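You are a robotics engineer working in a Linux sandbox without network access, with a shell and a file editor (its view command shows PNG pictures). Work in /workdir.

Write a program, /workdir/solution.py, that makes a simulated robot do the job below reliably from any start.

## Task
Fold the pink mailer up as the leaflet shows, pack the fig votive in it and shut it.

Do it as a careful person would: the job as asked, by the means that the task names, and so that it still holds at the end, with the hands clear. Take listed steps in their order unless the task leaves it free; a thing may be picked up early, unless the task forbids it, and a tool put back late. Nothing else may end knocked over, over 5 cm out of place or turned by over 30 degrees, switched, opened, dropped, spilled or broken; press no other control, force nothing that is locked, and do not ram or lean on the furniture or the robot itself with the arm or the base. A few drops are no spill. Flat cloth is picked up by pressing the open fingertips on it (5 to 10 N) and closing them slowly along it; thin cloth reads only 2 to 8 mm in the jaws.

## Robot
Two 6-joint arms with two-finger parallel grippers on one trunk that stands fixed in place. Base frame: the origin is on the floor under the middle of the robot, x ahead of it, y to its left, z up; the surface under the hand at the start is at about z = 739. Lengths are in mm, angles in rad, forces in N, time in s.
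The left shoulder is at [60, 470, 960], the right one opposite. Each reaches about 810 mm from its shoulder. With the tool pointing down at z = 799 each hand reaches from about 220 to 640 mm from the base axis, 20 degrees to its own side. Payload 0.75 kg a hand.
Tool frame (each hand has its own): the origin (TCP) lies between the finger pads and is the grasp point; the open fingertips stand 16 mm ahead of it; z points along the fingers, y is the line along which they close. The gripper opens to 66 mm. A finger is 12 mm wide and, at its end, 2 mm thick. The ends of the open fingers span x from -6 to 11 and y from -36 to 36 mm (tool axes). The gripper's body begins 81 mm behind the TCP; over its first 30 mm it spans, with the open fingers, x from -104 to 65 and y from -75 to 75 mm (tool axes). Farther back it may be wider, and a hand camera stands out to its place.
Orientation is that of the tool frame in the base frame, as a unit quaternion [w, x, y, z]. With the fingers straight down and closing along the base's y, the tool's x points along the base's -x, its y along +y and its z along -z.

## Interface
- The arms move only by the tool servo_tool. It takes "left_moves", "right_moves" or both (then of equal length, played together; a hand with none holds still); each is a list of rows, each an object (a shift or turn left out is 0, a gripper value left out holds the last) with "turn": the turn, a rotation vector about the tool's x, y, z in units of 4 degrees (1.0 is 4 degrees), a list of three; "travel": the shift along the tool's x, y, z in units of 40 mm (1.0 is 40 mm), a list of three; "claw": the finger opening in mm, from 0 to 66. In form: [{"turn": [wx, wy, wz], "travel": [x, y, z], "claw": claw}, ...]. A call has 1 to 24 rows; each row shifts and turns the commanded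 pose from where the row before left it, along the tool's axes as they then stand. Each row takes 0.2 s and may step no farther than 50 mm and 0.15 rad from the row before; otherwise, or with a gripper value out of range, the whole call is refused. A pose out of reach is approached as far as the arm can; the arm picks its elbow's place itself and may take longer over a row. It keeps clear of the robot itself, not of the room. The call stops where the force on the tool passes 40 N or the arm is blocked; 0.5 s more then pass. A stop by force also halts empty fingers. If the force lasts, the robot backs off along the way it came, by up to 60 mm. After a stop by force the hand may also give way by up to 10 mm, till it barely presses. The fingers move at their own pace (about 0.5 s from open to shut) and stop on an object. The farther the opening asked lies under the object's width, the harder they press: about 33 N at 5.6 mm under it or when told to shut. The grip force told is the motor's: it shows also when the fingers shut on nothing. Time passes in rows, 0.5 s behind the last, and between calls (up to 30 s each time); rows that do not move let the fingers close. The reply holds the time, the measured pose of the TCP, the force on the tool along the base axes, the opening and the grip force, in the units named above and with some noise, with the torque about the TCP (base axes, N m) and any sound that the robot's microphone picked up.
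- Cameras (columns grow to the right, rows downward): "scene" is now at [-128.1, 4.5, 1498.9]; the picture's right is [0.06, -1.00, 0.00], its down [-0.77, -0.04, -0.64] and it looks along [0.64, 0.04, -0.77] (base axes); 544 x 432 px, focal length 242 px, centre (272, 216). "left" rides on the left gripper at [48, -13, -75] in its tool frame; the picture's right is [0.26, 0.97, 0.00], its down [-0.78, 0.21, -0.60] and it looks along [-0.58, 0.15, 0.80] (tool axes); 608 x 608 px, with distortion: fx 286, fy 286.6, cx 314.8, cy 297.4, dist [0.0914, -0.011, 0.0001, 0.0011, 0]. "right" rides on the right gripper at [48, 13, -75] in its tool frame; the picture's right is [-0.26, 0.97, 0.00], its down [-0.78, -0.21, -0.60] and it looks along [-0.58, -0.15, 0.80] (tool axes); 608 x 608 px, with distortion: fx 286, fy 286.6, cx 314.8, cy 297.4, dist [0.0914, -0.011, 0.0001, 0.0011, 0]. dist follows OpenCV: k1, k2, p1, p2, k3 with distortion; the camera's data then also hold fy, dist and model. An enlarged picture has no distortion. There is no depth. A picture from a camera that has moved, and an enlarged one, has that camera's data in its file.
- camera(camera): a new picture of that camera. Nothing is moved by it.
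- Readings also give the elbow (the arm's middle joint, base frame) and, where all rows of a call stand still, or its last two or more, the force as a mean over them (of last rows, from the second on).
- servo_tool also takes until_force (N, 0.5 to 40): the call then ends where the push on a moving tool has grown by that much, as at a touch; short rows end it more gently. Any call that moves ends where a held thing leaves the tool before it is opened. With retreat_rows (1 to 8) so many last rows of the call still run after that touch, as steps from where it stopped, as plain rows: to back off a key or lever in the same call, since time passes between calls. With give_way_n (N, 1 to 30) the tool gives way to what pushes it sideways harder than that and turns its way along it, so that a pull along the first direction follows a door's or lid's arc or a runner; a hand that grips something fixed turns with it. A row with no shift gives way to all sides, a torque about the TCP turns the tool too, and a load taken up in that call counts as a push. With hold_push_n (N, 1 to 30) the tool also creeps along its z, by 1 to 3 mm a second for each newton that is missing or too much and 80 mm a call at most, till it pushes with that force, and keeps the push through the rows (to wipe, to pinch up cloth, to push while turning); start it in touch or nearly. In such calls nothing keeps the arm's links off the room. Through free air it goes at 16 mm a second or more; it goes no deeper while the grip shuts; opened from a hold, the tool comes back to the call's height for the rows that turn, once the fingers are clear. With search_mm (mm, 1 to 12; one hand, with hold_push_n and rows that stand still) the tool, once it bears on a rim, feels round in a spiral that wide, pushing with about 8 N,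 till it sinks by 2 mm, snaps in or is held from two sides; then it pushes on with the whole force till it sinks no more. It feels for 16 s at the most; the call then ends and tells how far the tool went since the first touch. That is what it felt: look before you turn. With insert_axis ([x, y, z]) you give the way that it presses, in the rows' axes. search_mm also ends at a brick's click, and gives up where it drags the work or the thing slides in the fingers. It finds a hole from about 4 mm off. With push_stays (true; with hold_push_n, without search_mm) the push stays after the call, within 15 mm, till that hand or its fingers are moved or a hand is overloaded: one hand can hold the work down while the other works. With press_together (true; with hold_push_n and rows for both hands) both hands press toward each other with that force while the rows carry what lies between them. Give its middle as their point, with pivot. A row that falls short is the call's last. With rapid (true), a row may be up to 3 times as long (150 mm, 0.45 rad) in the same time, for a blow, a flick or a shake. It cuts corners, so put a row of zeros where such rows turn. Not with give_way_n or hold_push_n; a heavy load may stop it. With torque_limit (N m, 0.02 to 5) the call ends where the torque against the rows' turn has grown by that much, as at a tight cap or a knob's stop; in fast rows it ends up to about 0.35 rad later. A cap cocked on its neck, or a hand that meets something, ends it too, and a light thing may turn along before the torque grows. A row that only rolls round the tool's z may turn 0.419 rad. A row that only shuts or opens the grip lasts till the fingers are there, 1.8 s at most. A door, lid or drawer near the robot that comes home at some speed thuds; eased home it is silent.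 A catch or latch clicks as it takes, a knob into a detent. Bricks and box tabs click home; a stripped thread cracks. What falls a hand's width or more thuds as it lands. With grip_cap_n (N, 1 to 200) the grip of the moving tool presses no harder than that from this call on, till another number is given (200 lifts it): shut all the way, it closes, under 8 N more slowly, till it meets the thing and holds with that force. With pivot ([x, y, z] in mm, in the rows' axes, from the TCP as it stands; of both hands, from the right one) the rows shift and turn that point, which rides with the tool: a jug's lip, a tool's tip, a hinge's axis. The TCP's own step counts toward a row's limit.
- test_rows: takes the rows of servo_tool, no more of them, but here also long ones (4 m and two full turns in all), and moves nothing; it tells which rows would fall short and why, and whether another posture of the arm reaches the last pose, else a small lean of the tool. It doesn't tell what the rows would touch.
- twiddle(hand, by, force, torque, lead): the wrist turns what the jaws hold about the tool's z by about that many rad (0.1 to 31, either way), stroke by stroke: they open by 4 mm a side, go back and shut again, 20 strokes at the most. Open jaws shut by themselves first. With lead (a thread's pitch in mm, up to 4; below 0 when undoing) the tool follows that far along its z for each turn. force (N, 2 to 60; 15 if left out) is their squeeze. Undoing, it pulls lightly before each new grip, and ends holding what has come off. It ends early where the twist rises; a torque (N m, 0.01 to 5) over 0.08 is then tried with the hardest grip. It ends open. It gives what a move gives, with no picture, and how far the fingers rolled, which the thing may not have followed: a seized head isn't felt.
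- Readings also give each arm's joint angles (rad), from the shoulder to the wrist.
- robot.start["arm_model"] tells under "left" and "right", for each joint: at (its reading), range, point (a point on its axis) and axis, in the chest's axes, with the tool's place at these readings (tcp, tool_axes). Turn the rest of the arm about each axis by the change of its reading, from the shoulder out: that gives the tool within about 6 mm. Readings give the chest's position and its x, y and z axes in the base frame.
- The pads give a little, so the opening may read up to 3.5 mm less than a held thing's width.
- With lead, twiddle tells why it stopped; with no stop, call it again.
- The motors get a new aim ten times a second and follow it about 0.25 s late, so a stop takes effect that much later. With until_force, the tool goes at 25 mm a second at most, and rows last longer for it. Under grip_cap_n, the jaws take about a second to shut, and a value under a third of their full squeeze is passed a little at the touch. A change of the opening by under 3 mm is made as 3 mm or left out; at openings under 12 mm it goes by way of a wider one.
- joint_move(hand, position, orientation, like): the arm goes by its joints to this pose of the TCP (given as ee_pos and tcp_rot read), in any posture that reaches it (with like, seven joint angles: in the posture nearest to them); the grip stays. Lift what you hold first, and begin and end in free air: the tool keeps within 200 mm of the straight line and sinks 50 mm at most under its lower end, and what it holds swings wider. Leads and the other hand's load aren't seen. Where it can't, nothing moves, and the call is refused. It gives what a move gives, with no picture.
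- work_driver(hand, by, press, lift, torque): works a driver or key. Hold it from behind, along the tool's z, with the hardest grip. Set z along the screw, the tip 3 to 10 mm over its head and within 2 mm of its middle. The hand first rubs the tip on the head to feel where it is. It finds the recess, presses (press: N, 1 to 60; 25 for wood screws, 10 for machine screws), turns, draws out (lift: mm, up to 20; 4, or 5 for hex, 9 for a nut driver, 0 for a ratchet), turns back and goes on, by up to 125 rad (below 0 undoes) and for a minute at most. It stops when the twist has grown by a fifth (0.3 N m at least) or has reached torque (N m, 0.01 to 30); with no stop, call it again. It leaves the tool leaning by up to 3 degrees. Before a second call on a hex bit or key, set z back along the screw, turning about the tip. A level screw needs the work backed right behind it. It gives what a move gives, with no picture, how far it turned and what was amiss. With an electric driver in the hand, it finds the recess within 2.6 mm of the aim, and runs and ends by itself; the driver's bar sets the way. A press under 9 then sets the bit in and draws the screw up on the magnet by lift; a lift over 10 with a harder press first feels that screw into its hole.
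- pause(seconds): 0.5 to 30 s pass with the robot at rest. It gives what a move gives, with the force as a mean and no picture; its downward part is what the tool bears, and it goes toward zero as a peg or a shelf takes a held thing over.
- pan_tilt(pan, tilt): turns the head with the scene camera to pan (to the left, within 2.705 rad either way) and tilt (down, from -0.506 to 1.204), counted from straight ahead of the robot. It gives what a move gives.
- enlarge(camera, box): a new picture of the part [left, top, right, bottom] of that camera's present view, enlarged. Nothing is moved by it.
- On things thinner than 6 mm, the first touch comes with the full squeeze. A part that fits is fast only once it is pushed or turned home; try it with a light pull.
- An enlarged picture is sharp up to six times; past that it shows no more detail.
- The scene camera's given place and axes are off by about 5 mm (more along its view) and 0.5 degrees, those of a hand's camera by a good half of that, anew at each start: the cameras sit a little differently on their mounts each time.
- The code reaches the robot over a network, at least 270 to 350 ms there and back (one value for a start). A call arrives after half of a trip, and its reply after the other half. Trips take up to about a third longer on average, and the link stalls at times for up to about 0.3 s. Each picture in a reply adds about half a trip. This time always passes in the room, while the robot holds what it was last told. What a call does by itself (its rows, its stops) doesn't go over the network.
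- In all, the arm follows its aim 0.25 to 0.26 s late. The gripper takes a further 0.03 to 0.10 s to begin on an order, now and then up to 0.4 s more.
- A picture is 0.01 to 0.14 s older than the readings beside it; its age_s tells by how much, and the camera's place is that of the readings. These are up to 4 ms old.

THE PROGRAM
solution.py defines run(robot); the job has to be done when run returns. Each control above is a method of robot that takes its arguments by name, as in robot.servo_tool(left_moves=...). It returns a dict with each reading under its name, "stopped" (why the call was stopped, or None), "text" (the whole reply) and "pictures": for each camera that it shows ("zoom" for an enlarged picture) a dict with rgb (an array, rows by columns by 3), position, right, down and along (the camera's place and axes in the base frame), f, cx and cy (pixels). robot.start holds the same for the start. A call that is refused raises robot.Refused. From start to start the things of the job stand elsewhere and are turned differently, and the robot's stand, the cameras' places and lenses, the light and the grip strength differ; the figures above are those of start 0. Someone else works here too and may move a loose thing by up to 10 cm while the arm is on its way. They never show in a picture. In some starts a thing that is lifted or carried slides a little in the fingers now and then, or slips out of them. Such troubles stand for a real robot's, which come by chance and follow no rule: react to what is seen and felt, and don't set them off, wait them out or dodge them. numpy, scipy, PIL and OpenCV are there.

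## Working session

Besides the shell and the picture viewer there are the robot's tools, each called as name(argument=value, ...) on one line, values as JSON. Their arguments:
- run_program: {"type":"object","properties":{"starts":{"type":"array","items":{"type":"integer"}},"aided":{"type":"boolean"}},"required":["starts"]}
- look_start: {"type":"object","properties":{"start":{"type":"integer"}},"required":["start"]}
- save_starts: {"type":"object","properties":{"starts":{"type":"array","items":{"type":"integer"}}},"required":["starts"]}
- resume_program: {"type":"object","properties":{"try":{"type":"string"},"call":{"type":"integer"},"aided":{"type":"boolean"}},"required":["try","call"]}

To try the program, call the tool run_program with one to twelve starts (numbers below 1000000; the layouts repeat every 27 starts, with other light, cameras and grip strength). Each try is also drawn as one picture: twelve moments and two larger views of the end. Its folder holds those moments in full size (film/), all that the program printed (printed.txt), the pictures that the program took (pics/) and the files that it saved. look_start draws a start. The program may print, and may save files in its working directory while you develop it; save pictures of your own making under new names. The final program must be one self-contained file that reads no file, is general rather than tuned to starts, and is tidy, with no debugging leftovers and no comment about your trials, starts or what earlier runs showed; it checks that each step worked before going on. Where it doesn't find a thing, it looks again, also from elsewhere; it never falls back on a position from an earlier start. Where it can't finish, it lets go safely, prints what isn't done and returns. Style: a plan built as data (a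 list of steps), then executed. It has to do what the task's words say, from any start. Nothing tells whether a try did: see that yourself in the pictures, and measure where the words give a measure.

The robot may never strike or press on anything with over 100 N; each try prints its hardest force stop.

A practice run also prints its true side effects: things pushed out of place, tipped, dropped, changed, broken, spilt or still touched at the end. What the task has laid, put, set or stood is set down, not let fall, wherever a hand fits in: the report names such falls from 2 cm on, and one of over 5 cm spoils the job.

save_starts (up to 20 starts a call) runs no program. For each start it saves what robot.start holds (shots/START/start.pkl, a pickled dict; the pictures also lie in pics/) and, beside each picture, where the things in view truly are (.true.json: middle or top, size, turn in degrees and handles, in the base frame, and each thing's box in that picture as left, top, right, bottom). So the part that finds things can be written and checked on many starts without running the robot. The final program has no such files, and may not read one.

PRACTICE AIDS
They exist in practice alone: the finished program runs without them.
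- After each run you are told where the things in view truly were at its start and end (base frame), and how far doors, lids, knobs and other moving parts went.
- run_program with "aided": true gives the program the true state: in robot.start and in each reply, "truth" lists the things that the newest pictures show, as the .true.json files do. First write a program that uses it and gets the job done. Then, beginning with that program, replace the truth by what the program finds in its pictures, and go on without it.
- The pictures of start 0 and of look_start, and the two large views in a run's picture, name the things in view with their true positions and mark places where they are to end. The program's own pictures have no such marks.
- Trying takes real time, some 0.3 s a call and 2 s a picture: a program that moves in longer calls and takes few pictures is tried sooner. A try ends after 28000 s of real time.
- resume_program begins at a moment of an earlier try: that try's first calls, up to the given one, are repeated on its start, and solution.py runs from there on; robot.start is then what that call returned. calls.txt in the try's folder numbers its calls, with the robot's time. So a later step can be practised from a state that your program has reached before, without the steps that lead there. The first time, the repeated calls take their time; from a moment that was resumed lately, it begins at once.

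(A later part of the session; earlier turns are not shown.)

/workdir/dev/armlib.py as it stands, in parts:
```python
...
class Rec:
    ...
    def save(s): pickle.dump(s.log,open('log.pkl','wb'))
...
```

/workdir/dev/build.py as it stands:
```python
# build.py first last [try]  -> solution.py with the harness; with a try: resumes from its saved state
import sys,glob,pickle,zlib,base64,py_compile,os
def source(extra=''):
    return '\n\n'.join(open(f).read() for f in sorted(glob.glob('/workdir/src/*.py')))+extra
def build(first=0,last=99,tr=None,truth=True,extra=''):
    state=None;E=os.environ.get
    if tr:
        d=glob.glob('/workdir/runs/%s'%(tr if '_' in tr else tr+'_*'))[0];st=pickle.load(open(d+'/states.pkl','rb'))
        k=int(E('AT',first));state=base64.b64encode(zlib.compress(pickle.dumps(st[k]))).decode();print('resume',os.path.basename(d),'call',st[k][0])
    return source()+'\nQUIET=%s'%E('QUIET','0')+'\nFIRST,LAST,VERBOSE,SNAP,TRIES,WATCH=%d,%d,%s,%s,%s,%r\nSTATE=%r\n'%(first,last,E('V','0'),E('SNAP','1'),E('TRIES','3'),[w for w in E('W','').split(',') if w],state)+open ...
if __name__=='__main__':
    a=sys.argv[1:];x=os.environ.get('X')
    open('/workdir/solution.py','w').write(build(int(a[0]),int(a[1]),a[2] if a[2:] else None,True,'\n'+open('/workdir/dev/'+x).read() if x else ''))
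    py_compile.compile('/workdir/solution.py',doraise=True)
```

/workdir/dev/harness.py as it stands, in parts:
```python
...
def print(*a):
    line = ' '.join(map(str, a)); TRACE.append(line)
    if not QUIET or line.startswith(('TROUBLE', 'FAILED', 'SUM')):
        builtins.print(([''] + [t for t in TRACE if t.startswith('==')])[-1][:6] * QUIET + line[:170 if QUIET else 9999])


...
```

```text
truly, parts that move: pink mailer left lid wing turns from 90 (shut) to 0 (open) degrees: 0 at the start, 0 to 171.1 on the way, 99.9 at the end; pink mailer lid turns from 90 (shut) to 0 (open) degrees: 0.1 at the start, -53.3 to 91 on the way, 91 at the end; pink mailer left back ear turns from 90 (shut) to 0 (open) degrees: -0 at the start, -20.8 to 154.1 on the way, 89.5 at the end; pink mailer tuck flap turns from 90 (shut) to 0 (open) degrees: -0 at the start, -0.4 to 132.9 on the way, 88.5 at the end; pink mailer back wall turns from 90 (shut) to 0 (open) degrees: 0.2 at the start, -2 to 145.2 on the way, 91.2 at the end; pink mailer right lid wing turns from 90 (shut) to 0 (open) degrees: 0 at the start, 0 to 170.4 on the way, 99.5 at the end; pink mailer left outer wall turns from 90 (shut) to 0 (open) degrees: -0 at the start, -0 to 90.5 on the way, 89.5 at the end; pink mailer left wall top turns from 90 (shut) to 0 (open) degrees: -0 at the start, -0 to 98.7 on the way, 85.9 at the end
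The mailer is folded, packed and shut.

start 152: the program ran to its end; ended at 1197 s after 489 calls; force stops 0; side effects: none; picture: runs/079_start152/film.png
truly, at the start (base frame, mm): pink mailer middle [392.0, 53.0, 742.0], turned -45.0 degrees; fig votive middle [612.0, -124.0, 768.0], turned -37.0 degrees; pink mailer inside top [395.0, 56.0, 744.0], turned -45.0 degrees; pink mailer left back ear middle [375.0, 191.0, 743.0], turned to -0.0 degrees (shut 90.0, open 0.0); pink mailer left outer wall middle [309.0, 137.0, 742.0], turned to -0.0 degrees (shut 90.0, open 0.0); pink mailer left lid wing middle [444.0, 244.0, 743.0], turned to 0.0 degrees (shut 90.0, open 0.0); pink mailer left wall top middle [286.0, 160.0, 742.0], turned to -0.0 degrees (shut 90.0, open 0.0); pink mailer back wall middle [453.0, 114.0, 743.0], turned to 0.2 degrees (shut 90.0, open 0.0); pink mailer left inner wall middle [263.0, 183.0, 742.0], turned to -0.0 degrees (shut 90.0, open 0.0); grey silicone mat middle [482.0, 125.0, 741.0], turned -135.0 degrees; pink mailer lid middle [513.0, 174.0, 743.0], turned to 0.1 degrees (shut 90.0, open 0.0); pink mailer right front ear middle [410.0, -84.0, 742.0], turned to 0.0 degrees (shut 90.0, open 0.0); pink mailer left front ear middle [255.0, 71.0, 742.0], turned to 0.0 degrees (shut 90.0, open 0.0); cedar votive middle [559.0, -192.0, 767.0], turned -57.0 degrees; pink mailer front wall middle [332.0, -8.0, 742.0], turned to 0.0 degrees (shut 90.0, open 0.0); pink mailer tuck flap middle [570.0, 231.0, 744.0], turned to -0.0 degrees (shut 90.0, open 0.0)
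truly, at the end (base frame, mm): pink mailer middle [361.0, 12.0, 742.0], turned -88.0 degrees; fig votive middle [367.0, 11.0, 761.0], turned -61.0 degrees; pink mailer inside top [365.0, 12.0, 744.0], turned -88.0 degrees; cling film box middle [432.0, 637.0, 930.0], turned -134.0 degrees; baking paper roll middle [476.0, 610.0, 886.0], turned -134.0 degrees; grey woven basket middle [497.0, 649.0, 858.0], turned -134.0 degrees; pink mailer left wall top middle [357.0, 97.0, 802.0], turned to 84.7 degrees (shut 90.0, open 0.0); pink mailer right wall top middle [364.0, -73.0, 802.0], turned to 80.7 degrees (shut 90.0, open 0.0); pink mailer left outer wall middle [357.0, 100.0, 772.0], turned to 89.5 degrees (shut 90.0, open 0.0); pink mailer left front ear middle [325.0, 96.0, 771.0], turned to 89.5 degrees (shut 90.0, open 0.0); cedar votive middle [559.0, -192.0, 767.0], turned -57.0 degrees; pink mailer left inner wall middle [357.0, 93.0, 773.0], turned to 94.6 degrees (shut 90.0, open 0.0); pink mailer left back ear middle [388.0, 98.0, 770.0], turned to 89.5 degrees (shut 90.0, open 0.0); pink mailer left lid wing middle [358.0, 86.0, 777.0], turned to 96.2 degrees (shut 90.0, open 0.0); black brush case middle [579.0, 657.0, 892.0], turned -134.0 degrees; pink mailer right outer wall middle [364.0, -77.0, 772.0], turned to 89.6 degrees (shut 90.0, open 0.0)
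truly, parts that move: pink mailer left back ear turns from 90 (shut) to 0 (open) degrees: -0 at the start, -22.6 to 153.5 on the way, 89.5 at the end; pink mailer left outer wall turns from 90 (shut) to 0 (open) degrees: -0 at the start, -0 to 90.5 on the way, 89.5 at the end; pink mailer left lid wing turns from 90 (shut) to 0 (open) degrees: 0 at the start, -0.3 to 165 on the way, 96.2 at the end; pink mailer left wall top turns from 90 (shut) to 0 (open) degrees: -0 at the start, -0 to 98.3 on the way, 84.7 at the end; pink mailer back wall turns from 90 (shut) to 0 (open) degrees: 0.2 at the start, -2.5 to 145.9 on the way, 91.2 at the end; pink mailer left inner wall turns from 90 (shut) to 0 (open) degrees: -0 at the start, -0 to 109.5 on the way, 94.6 at the end; pink mailer lid turns from 90 (shut) to 0 (open) degrees: 0.1 at the start, -53.8 to 91.2 on the way, 91.2 at the end; pink mailer right front ear turns from 90 (shut) to 0 (open) degrees: 0 at the start, -11.7 to 154.7 on the way, 89.5 at the end
The mailer is folded, packed and shut.
```

```bash
cd /workdir; cat > dev/strip.py <<'E'
# strip.py run out first last [every]: montage of the zoom pictures between two picture numbers
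import sys,glob,os
from PIL import Image,ImageDraw
r,out,a,b=sys.argv[1],sys.argv[2],int(sys.argv[3]),int(sys.argv[4]);kind=sys.argv[5] if sys.argv[5:] else 'zoom'
num=lambda p:int(os.path.basename(p).split('_')[0])
z=[p for p in sorted(glob.glob('/workdir/runs/'+r+'/pics/*'+kind+'*.png'),key=num) if a<=num(p)<=b]
C=int(os.environ.get('C',4));W=1600//C;H=W*432//544
im=Image.new('RGB',(W*C,H*((len(z)+C-1)//C)))
for i,p in enumerate(z):
    q=Image.open(p).convert('RGB').resize((W,H));ImageDraw.Draw(q).text((4,4),os.path.basename(p),fill=(255,255,0));im.paste(q,(i%C*W,i//C*H))
im.save('/workdir/pics/'+out);print(len(z))
E
for n in 141 146; do ls runs/079_start$n/pics/*zoom.png | xargs -n1 basename | cut -d_ -f1 | tr '\n' ' '; echo; done; C=5 python dev/strip.py 079_start141 s141.png 140 330
```

```text
006 007 009 074 075 136 137 138 139 142 160 178 197 214 233 237 252 255 287 292 295 303 312 317 320 327 338 348 353 357 361 372 382 395 399 403 407 420 436 449 453 456 463 476 477 481 503 514 515 516 519 528 539 543 547 559 561 565 570 571 575 591 
006 007 009 074 075 135 136 137 138 141 156 176 191 210 214 228 231 262 267 270 276 287 291 294 298 309 320 324 328 332 343 354 366 370 375 379 391 406 420 424 427 432 446 447 452 470 474 477 485 486 487 490 499 509 514 518 529 533 538 549 553 557 569 
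17
```

View /workdir/pics/s141.png

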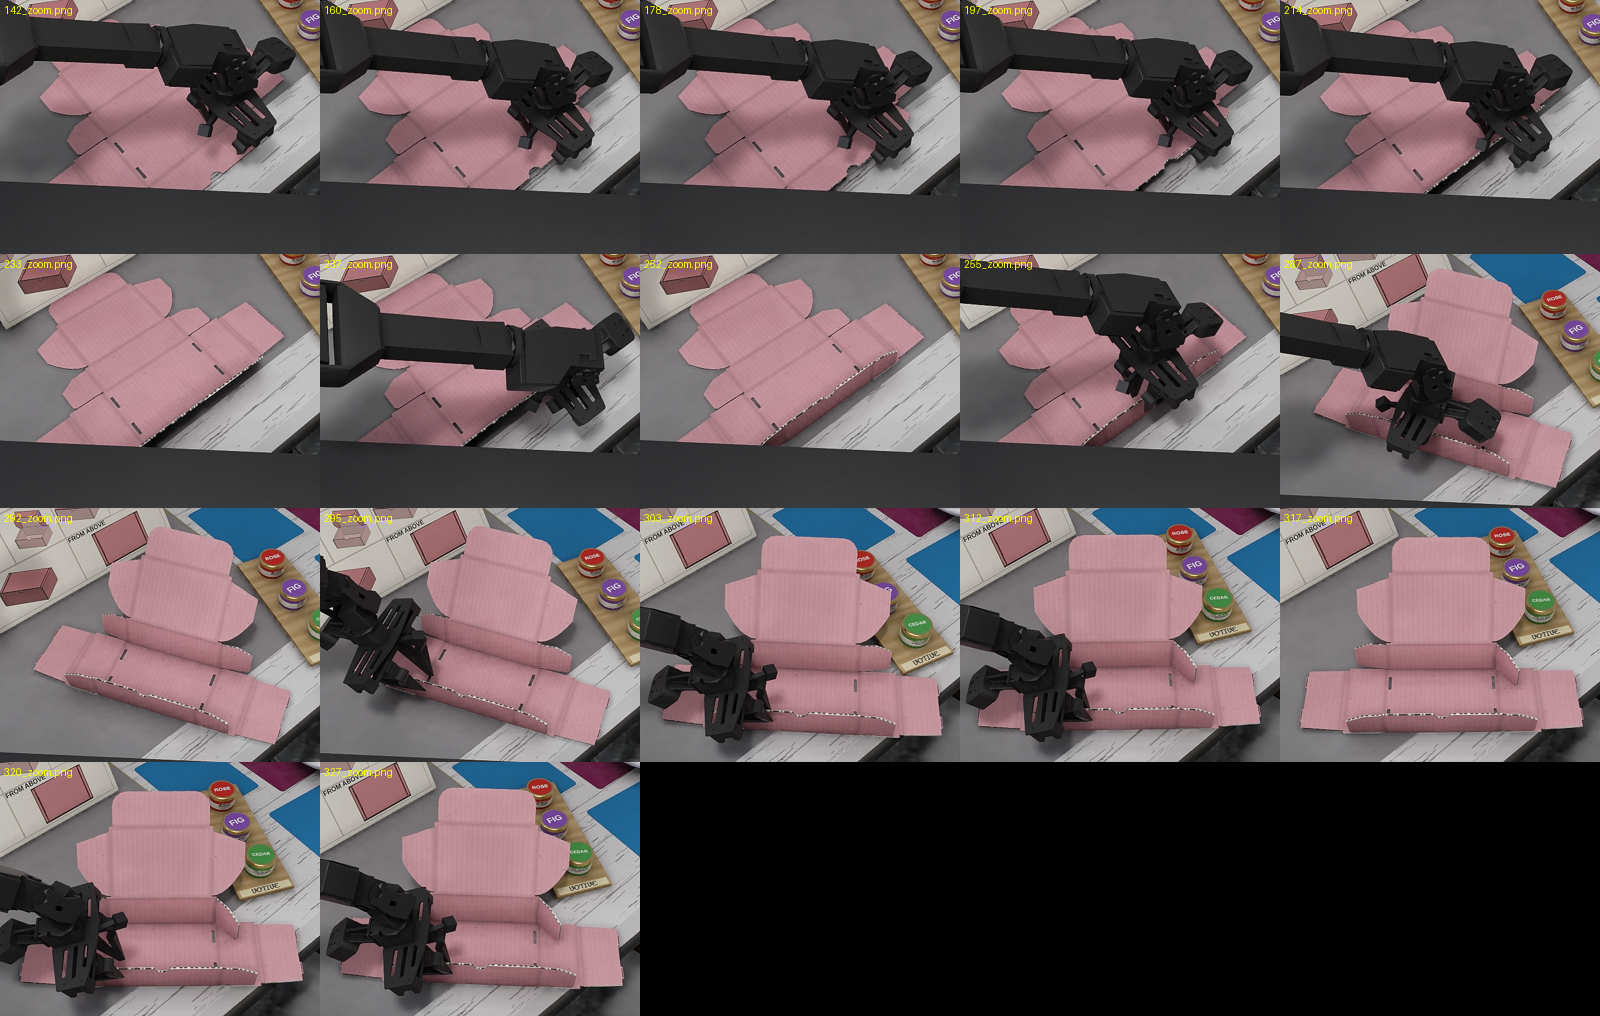

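```bash
cd /workdir/dev; (python dry2.py 7 13 0 1 2 3 4 5 > /tmp/da.txt 2>&1 &); python dry2.py 7 13 6 7 8 9 10 > /tmp/db.txt 2>&1; sleep 12; cat /tmp/da.txt /tmp/db.txt | cut -c1-260; cat t3.py | head -50; cd ..; C=5 python dev/strip.py 079_start146 s146.png 480 600
```

```text
  work [350.  18.]
start 6 [322. 124.] 154 calls 341 s
    7 raise the back wall: r cam/right outer wall 7
    8 fold the right back ear: r fing+1/votives 11; r fing-1/votives 17; Lcam/Rcam 13
    10 fold the left back ear: Lcam/Rcam 12
  work [360.  78.]
start 7 [357. 159.] 153 calls 339 s
    7 raise the back wall: r cam/right outer wall 7
    8 fold the right back ear: Lcam/Rcam 13
    10 fold the left back ear: Lcam/Rcam 13
  work [360.  78.]
start 8 [428.  88.] 153 calls 339 s
    8 fold the right back ear: Lcam/Rcam 13
    10 fold the left back ear: Lcam/Rcam 12
  work [350.  17.]
start 9 [357.  88.] 154 calls 340 s
    8 fold the right back ear: Lcam/Rcam 13
    10 fold the left back ear: Lcam/Rcam 13
  work [350.  17.]
start 10 [392.  53.] 154 calls 340 s
    8 fold the right back ear: Lcam/Rcam 13
    10 fold the left back ear: Lcam/Rcam 13
from t2 import *
def path_gap(way,b,lid,ear=-10):
    ang={'front wall':88,'back wall':b,'lid':lid,'right back ear':ear}
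    PL=folded(ang);aims=[fingertip(*p) for p in way]
    seq=[(backed(aims[0].pose,d),aims[0].claw) for d in (70,50,30,15)]
    for a,c in zip(aims,aims[1:]): seq+=[(between(a.pose,c.pose,p),a.claw+(c.claw-a.claw)*p) for p in (0,.25,.5,.75)]
    wing=moved(B@PL['right lid wing'],panel_pts('right lid wing'))
    r=[min((sd(moved(B@T,v),wing),k) for k,v in hand_parts('right',g).items()) for T,g in seq]
    i=np.argmin([x[0] for x in r]);low=min(moved(T,v)[:,2].min() for T,g in seq for v in hand_parts('right',g).values())
    return '%s %.0f@%d low %.0f'%(r[i][1],r[i][0],i,low)
W0=EAR_WAYS['back']
for name,first in [('old',W0[:4]),('38',[(119,86,26,38,0,30,50),(125,65,28,38,0,30,50),(120,45,30,33,0,30,50),W0[3]]),('42',[(120,86,26,42,0,30,50),(125,65,28,40,0,30,50),(120,45,30,33,0,30,50),W0[3]]),('40n',[(120,86,26,40,4,30,50),(125,65,28,38,4,30,50),(120,45,30,33,4,30,50),W0[3]])]:
    print(name,[path_gap(first+W0[4:],b,lid) for b,lid in [(80,-30),(78,-17),(72,-25),(84,-10)]])
15
```

View /workdir/pics/s146.png

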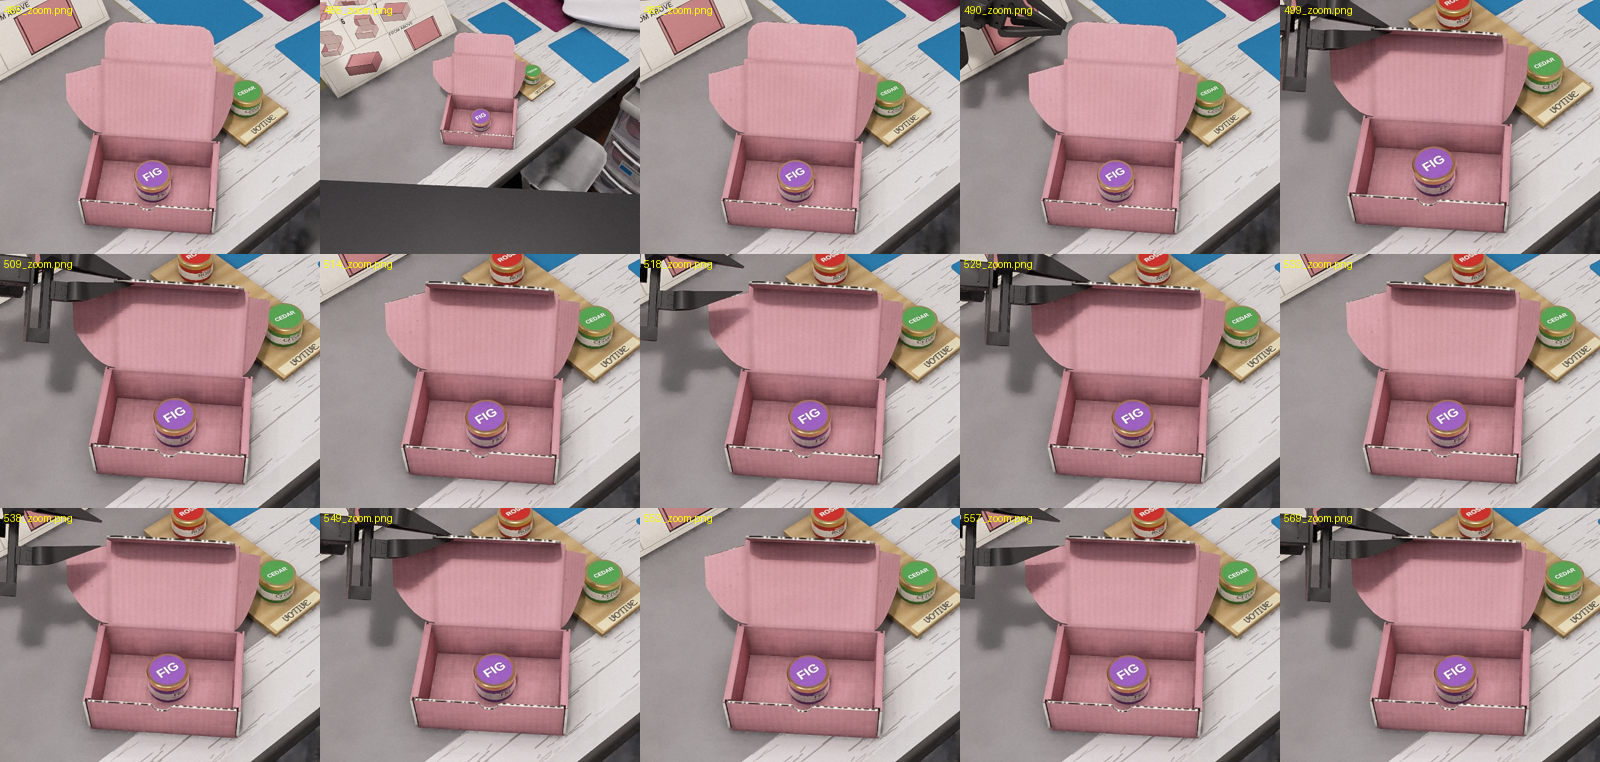

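```bash
cd /workdir; cat /tmp/da.txt | cut -c1-200; C=5 python dev/strip.py 079_start146 s146.png 255 480
```

```text
31
```

View /workdir/pics/s146.png

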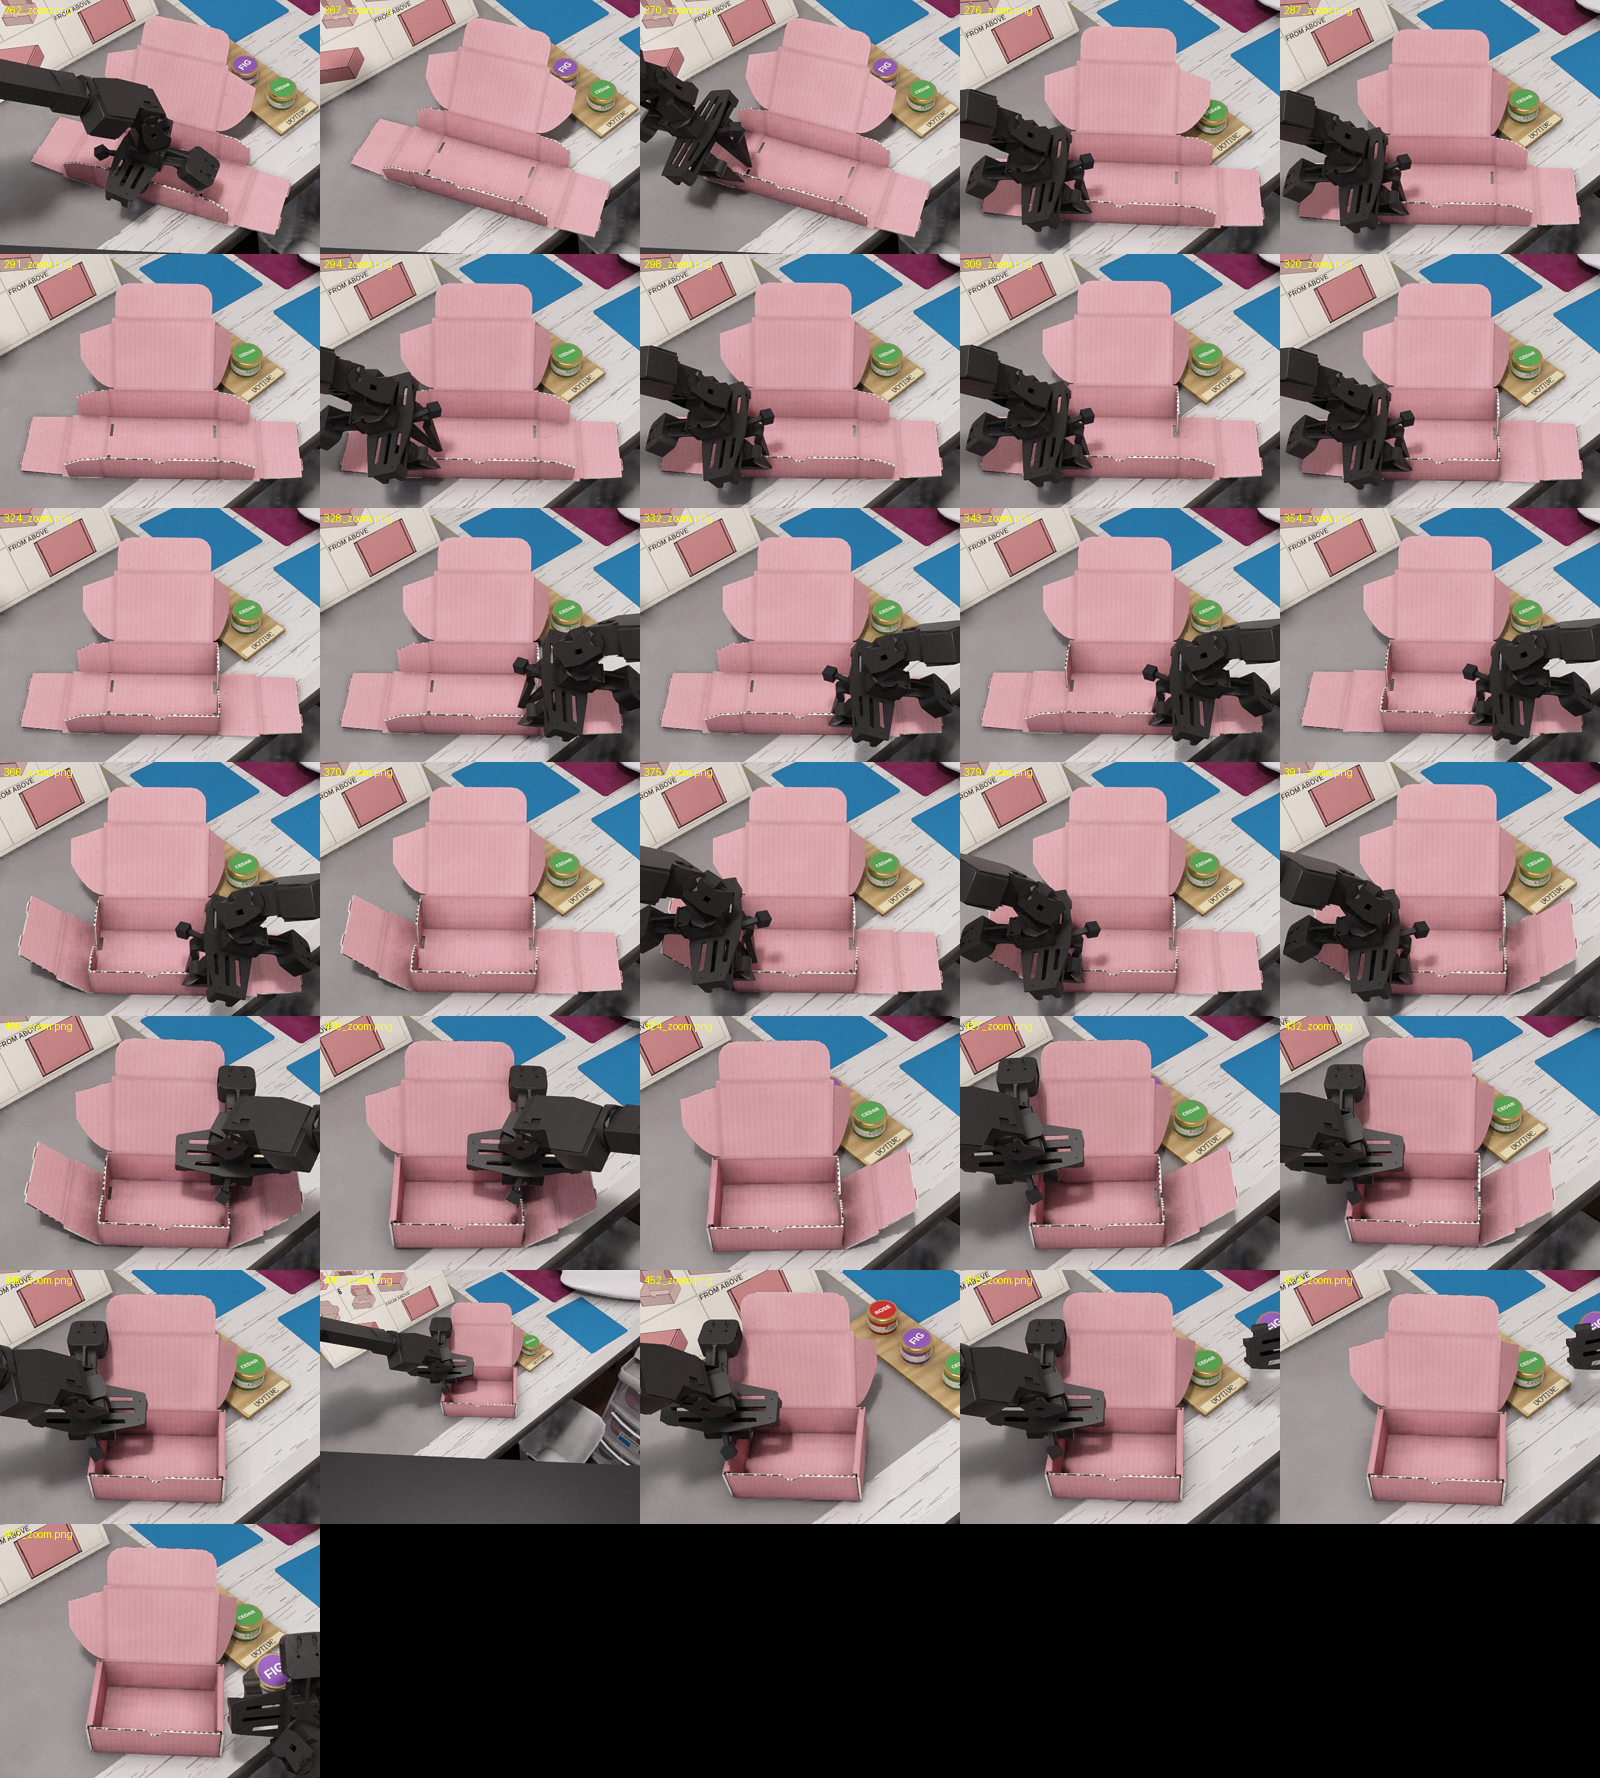

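```bash
cd /workdir; cat /tmp/da.txt | cut -c1-200; python - <<'E'
import glob,json,os
for n in (146,141,144,149,139,147,148):
    L=[l.split() for l in open(f'runs/079_start{n}/calls.txt')]
    t=[float(l[1]) for l in L]
    # the long waits: 30 s pauses
    P=[i for i in range(1,len(L)) if L[i][3]=='pause' and t[i]-t[i-1]>20]
    i0=P[3]+1
    print(n,L[i0][0],' '.join('%s%.1f'%(L[i][3][0],t[i]-t[i-1]) for i in range(i0,i0+48)))
E
sed -n 90,160p dev/harness.py
```

```text
  work [350.  17.]
start 0 [392.  53.] 154 calls 340 s
    8 fold the right back ear: Lcam/Rcam 13
    10 fold the left back ear: Lcam/Rcam 13
  work [360.  78.]
start 1 [392. 124.] 153 calls 339 s
    8 fold the right back ear: Lcam/Rcam 13
    10 fold the left back ear: Lcam/Rcam 13
  work [350.  18.]
start 2 [322. 124.] 154 calls 341 s
    7 raise the back wall: r cam/right outer wall 7
    8 fold the right back ear: Lcam/Rcam 13
    10 fold the left back ear: Lcam/Rcam 12
  work [360.  78.]
start 3 [392. 124.] 153 calls 339 s
    8 fold the right back ear: r dummy/votives 2; Lcam/Rcam 13
    10 fold the left back ear: Lcam/Rcam 13
  work [350.  17.]
start 4 [392.  53.] 154 calls 340 s
    8 fold the right back ear: Lcam/Rcam 13
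    10 fold the left back ear: Lcam/Rcam 13
  work [350.  17.]
start 5 [357.  88.] 154 calls 340 s
    8 fold the right back ear: Lcam/Rcam 13
    10 fold the left back ear: Lcam/Rcam 13
146 216 s3.5 s2.6 s2.2 j4.2 e0.3 s4.0 s1.6 s1.8 j1.9 e0.3 j2.9 s1.4 e0.3 s1.9 s1.6 s4.1 s1.4 e0.3 j2.5 s1.4 s1.6 s5.1 s1.0 p3.8 s3.6 s1.8 j2.8 e0.3 s2.9 s1.9 j3.0 e0.3 j4.5 s1.4 e0.3 s2.0 s1.6 s1.4 e0.3 s1.5 j2.1 s1.4 s1.6 s5.1 p3.7 s3.7 s1.8 j2.7
141 239 s3.6 s1.8 s2.3 j4.2 e0.4 s4.3 s2.1 s1.8 j1.9 e0.3 j3.0 s1.7 e0.4 s2.0 s1.2 s1.2 s1.6 s4.7 s1.4 e0.5 j2.6 s1.5 s1.6 s5.2 p3.8 s3.7 s1.9 j2.8 e0.4 s3.0 s1.8 j3.1 e0.4 j4.8 s1.6 e0.3 s2.1 s1.2 s1.3 s1.6 s2.1 s1.4 e0.4 s1.6 j2.3 s1.4 s1.7 s5.1
144 223 s3.5 s1.8 s2.3 j4.2 e0.3 s4.1 s1.7 s1.8 j2.0 e0.4 j3.1 s1.7 e0.3 s2.1 s1.6 s3.5 s1.4 e0.3 j2.6 s1.5 s1.6 s5.1 p3.8 s3.7 s1.9 j2.7 e0.3 s3.1 s1.8 j3.2 e0.4 j4.7 s1.5 e0.3 s2.1 s1.6 s1.5 e0.3 s1.6 j2.2 s1.4 s1.7 s5.0 p3.8 s3.8 s1.9 j2.6 e0.3
149 236 s3.5 s2.3 s2.4 j4.2 e0.4 s4.2 s1.7 s1.9 j2.1 e0.4 j3.2 s1.7 e0.4 s2.1 s1.7 s3.5 s1.6 e0.3 j2.8 s1.4 s1.7 s5.2 p3.9 s3.7 s1.9 j2.8 e0.4 s3.1 s1.9 j3.2 e0.4 j4.8 s1.5 e0.4 s2.1 s1.7 s1.5 e0.4 s1.7 j2.2 s1.5 s1.7 s5.1 p3.9 s3.7 s1.9 j2.7 e0.4
139 217 s3.4 s1.9 s2.2 j4.4 e0.3 s4.1 s1.6 s1.8 j2.0 e0.4 j3.1 s1.4 e0.4 s2.0 s1.6 s3.4 s1.4 e0.4 j2.6 s1.4 s1.7 s5.0 p3.9 s3.6 s1.8 j2.7 e0.4 s2.8 j3.0 s1.4 s1.6 s4.9 p3.8 s3.3 s1.8 j3.0 e0.4 s3.1 s1.9 j3.1 e0.3 s1.6 j3.3 s1.4 e0.3 s2.0 s1.6 s1.5
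147 216 s3.4 s2.3 s2.2 j4.2 e0.3 s4.3 s1.6 s1.8 j2.0 e0.3 j3.1 s1.6 e0.3 s2.0 s1.2 s1.3 s1.6 s2.8 s1.4 e0.3 j2.6 s1.6 s1.7 s5.0 p3.8 s3.6 s1.9 j2.8 e0.3 s2.8 j3.1 s1.4 s1.6 s4.9 p3.8 s3.2 s1.8 j3.1 e0.3 s3.1 s1.9 j2.9 e0.3 s2.4 j3.3 s1.6 e0.3 s2.0
148 232 s3.4 s1.6 s2.2 j4.4 e0.3 s4.3 s1.6 s1.8 j2.0 e0.3 j3.1 s1.4 e0.3 s2.0 s1.3 s1.6 s3.4 s1.4 e0.3 j2.6 s1.4 s1.7 s5.0 p3.8 s3.6 s1.8 j2.7 e0.3 s2.8 j2.9 s1.6 s1.6 s4.9 p3.8 s3.2 s1.8 j3.0 e0.3 s3.1 s1.8 j3.1 e0.3 s1.7 j3.1 s1.6 e0.3 s2.0 s1.6
    if not VERBOSE and not QUIET and msg != 'end' and not trouble and not any(w in r.r.step for w in WATCH): return
    if B is not None:
        m = [t for t in r.last['truth'] if t['name'] == 'pink mailer'][0]; d = inv(job.box) @ B
        s = 'box %d,%d,%d %d/%d ' % (*d[:2, 3].round(), m['centre'][2] - 742, round(np.degrees(spin_of(d[:3, :3])[2])), m['tilt'])
    old = r.told
    for t in r.last.get('truth') or []:
        if t['name'] == 'fig votive' and norm(np.array(t['centre']) - old.get('fig', t['centre'] + Z * 9)) > 1.5:
            s += 'fig %d,%d,%d/%d ' % (*moved(inv(job.box) @ job.to_mine, t['centre']).round(), t['tilt']); old['fig'] = np.array(t['centre'])
    for n in PANELS:
        if n in ang and abs(ang[n] - old.get(n, 0)) > 1.6: s += short(n) + '=%.0f ' % ang[n]; old[n] = ang[n]
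    for h, a in job.rig.arms.items():
        T = inv(job.box) @ a.tip()
        if T[2, 3] < 200 and msg != 'end':
            R = job.box[:3, :3].T; e = R @ (a.tip() - a.aim.pose)[:3, 3]; w = np.degrees(R @ spin_of(a.tip()[:3, :3] @ a.aim.pose[:3, :3].T))
            s += '|%s %s e%s r%s F%s g%.0f ' % (h[0], f(T[:3, 3]), f(e), f(w), f(R @ a.force), a.gap)
    print(' ', msg, s)


def dev_run(robot):
    rec = Rec(robot); states = {}
    try:
        if STATE:
            rec.n, data = pickle.loads(zlib.decompress(base64.b64decode(STATE))); job = thaw(data, rec)
        else:
            job = Job(rec); job.to_mine = np.eye(4)
            if DRY:
                job.first_place = job.box = true_state(robot.start['truth'])[0]
                for h in SIGN: job.park(h)
        robot.job = job
        for i, step in list(enumerate(PLAN))[max(FIRST, 4 * DRY):LAST + 1]:
            states[i] = (rec.n, freeze(job)); robot.step = step.text
            if not DRY: print('== %d %s (%d, %.0fs)' % (i, step.text, rec.n, rec.last['t']))
            t0 = time.process_time(); carry_out(job, step, TRIES)
            B = true_state(rec.last.get('truth'))[0]
            if i in (0, 3) and B is not None:
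                job.to_mine = job.box @ inv(B)
                if i == 3: print('  mine-true', (job.box - B)[:3, 3].round(1))
            if i > 4: say(job, 'end')
            if i == 4: print('  work', job.work_place[:2, 3])
            if not DRY and time.process_time() - t0 > 15: print('cpu %.0f' % (time.process_time() - t0))
            states[i + 1] = (rec.n, freeze(job))
    except Failed as e: print('FAILED', e)
    except Exception: traceback.print_exc(file=sys.stdout)
    finally:
        if not DRY:
            ang = {}
            for n, k, r in rec.log: ang.update(true_state(r.get('truth'))[1])
            print('SUM', ' '.join('%s=%.0f' % (short(n), ang.get(n, -1)) for n in PANELS if 'ear' not in n and n != 'floor')); open('trace.txt', 'w').write('\n'.join(TRACE) + '\n')
        if not DRY: pickle.dump(rec.log, open('log.pkl', 'wb')); pickle.dump(states, open('states.pkl', 'wb'))


run = dev_run
DRY = False
```

```bash
cd /workdir; QUIET=1 SNAP=0 TRIES=1 W=ear python dev/build.py 0 8; cat dev/v.py | head -40
```

```text
# vision test helpers
from build import build
import glob,pickle,time
exec(build(0,0,None,True));DRY=True
np.set_printoptions(suppress=True,linewidth=200,precision=2)
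def load(tr,sub=''):
    d=glob.glob('/workdir/runs/%s'%(tr if '_' in tr else tr+'_*'))[0];L=pickle.load(open(d+'/log.pkl','rb'));last={};out=[]
    for i,(n,k,r) in enumerate(L):
        last.update(r)
        if n in('enlarge','camera'):
            p=dict(list(r['pictures'].values())[0]);p['rgb']=cv2.imdecode(p['png'],1)[:,:,::-1].copy()
            out.append(dict(i=i,n=n,k=k,pic=p,read=dict(last),truth=r.get('truth') or last.get('truth')))
    return L,out
def overlay(view,box,angles,z=2,win=2):
    im=cv2.resize(np.uint8(view.rgb[:,:,::-1]),None,fx=z,fy=z,interpolation=cv2.INTER_CUBIC)
    e,px,st=match(view,box,angles,win);P=view.pixels(edge_places(e,box,angles))
    for p,s in zip(P,st):
        c=(255,128,0) if np.isnan(s) else (0,200,0) if s>.25 else (0,0,255)
        if abs(p).max()<3000: cv2.circle(im,tuple(int(x) for x in ((p+.5)*z-.5)*16),18,c,-1,cv2.LINE_AA,4)
    return im
def tile(ims,cols,path='/workdir/pics/a.png',w=None):
    H=max(i.shape[0] for i in ims);W=max(i.shape[1] for i in ims)
    ims=[cv2.copyMakeBorder(i,0,H-i.shape[0],0,W-i.shape[1],0) for i in ims]
    while len(ims)%cols: ims.append(ims[0]*0)
    im=np.vstack([np.hstack(ims[i:i+cols]) for i in range(0,len(ims),cols)])
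    if w: im=cv2.resize(im,None,fx=w/im.shape[1],fy=w/im.shape[1],interpolation=cv2.INTER_AREA)
    cv2.imwrite(path,im)
```

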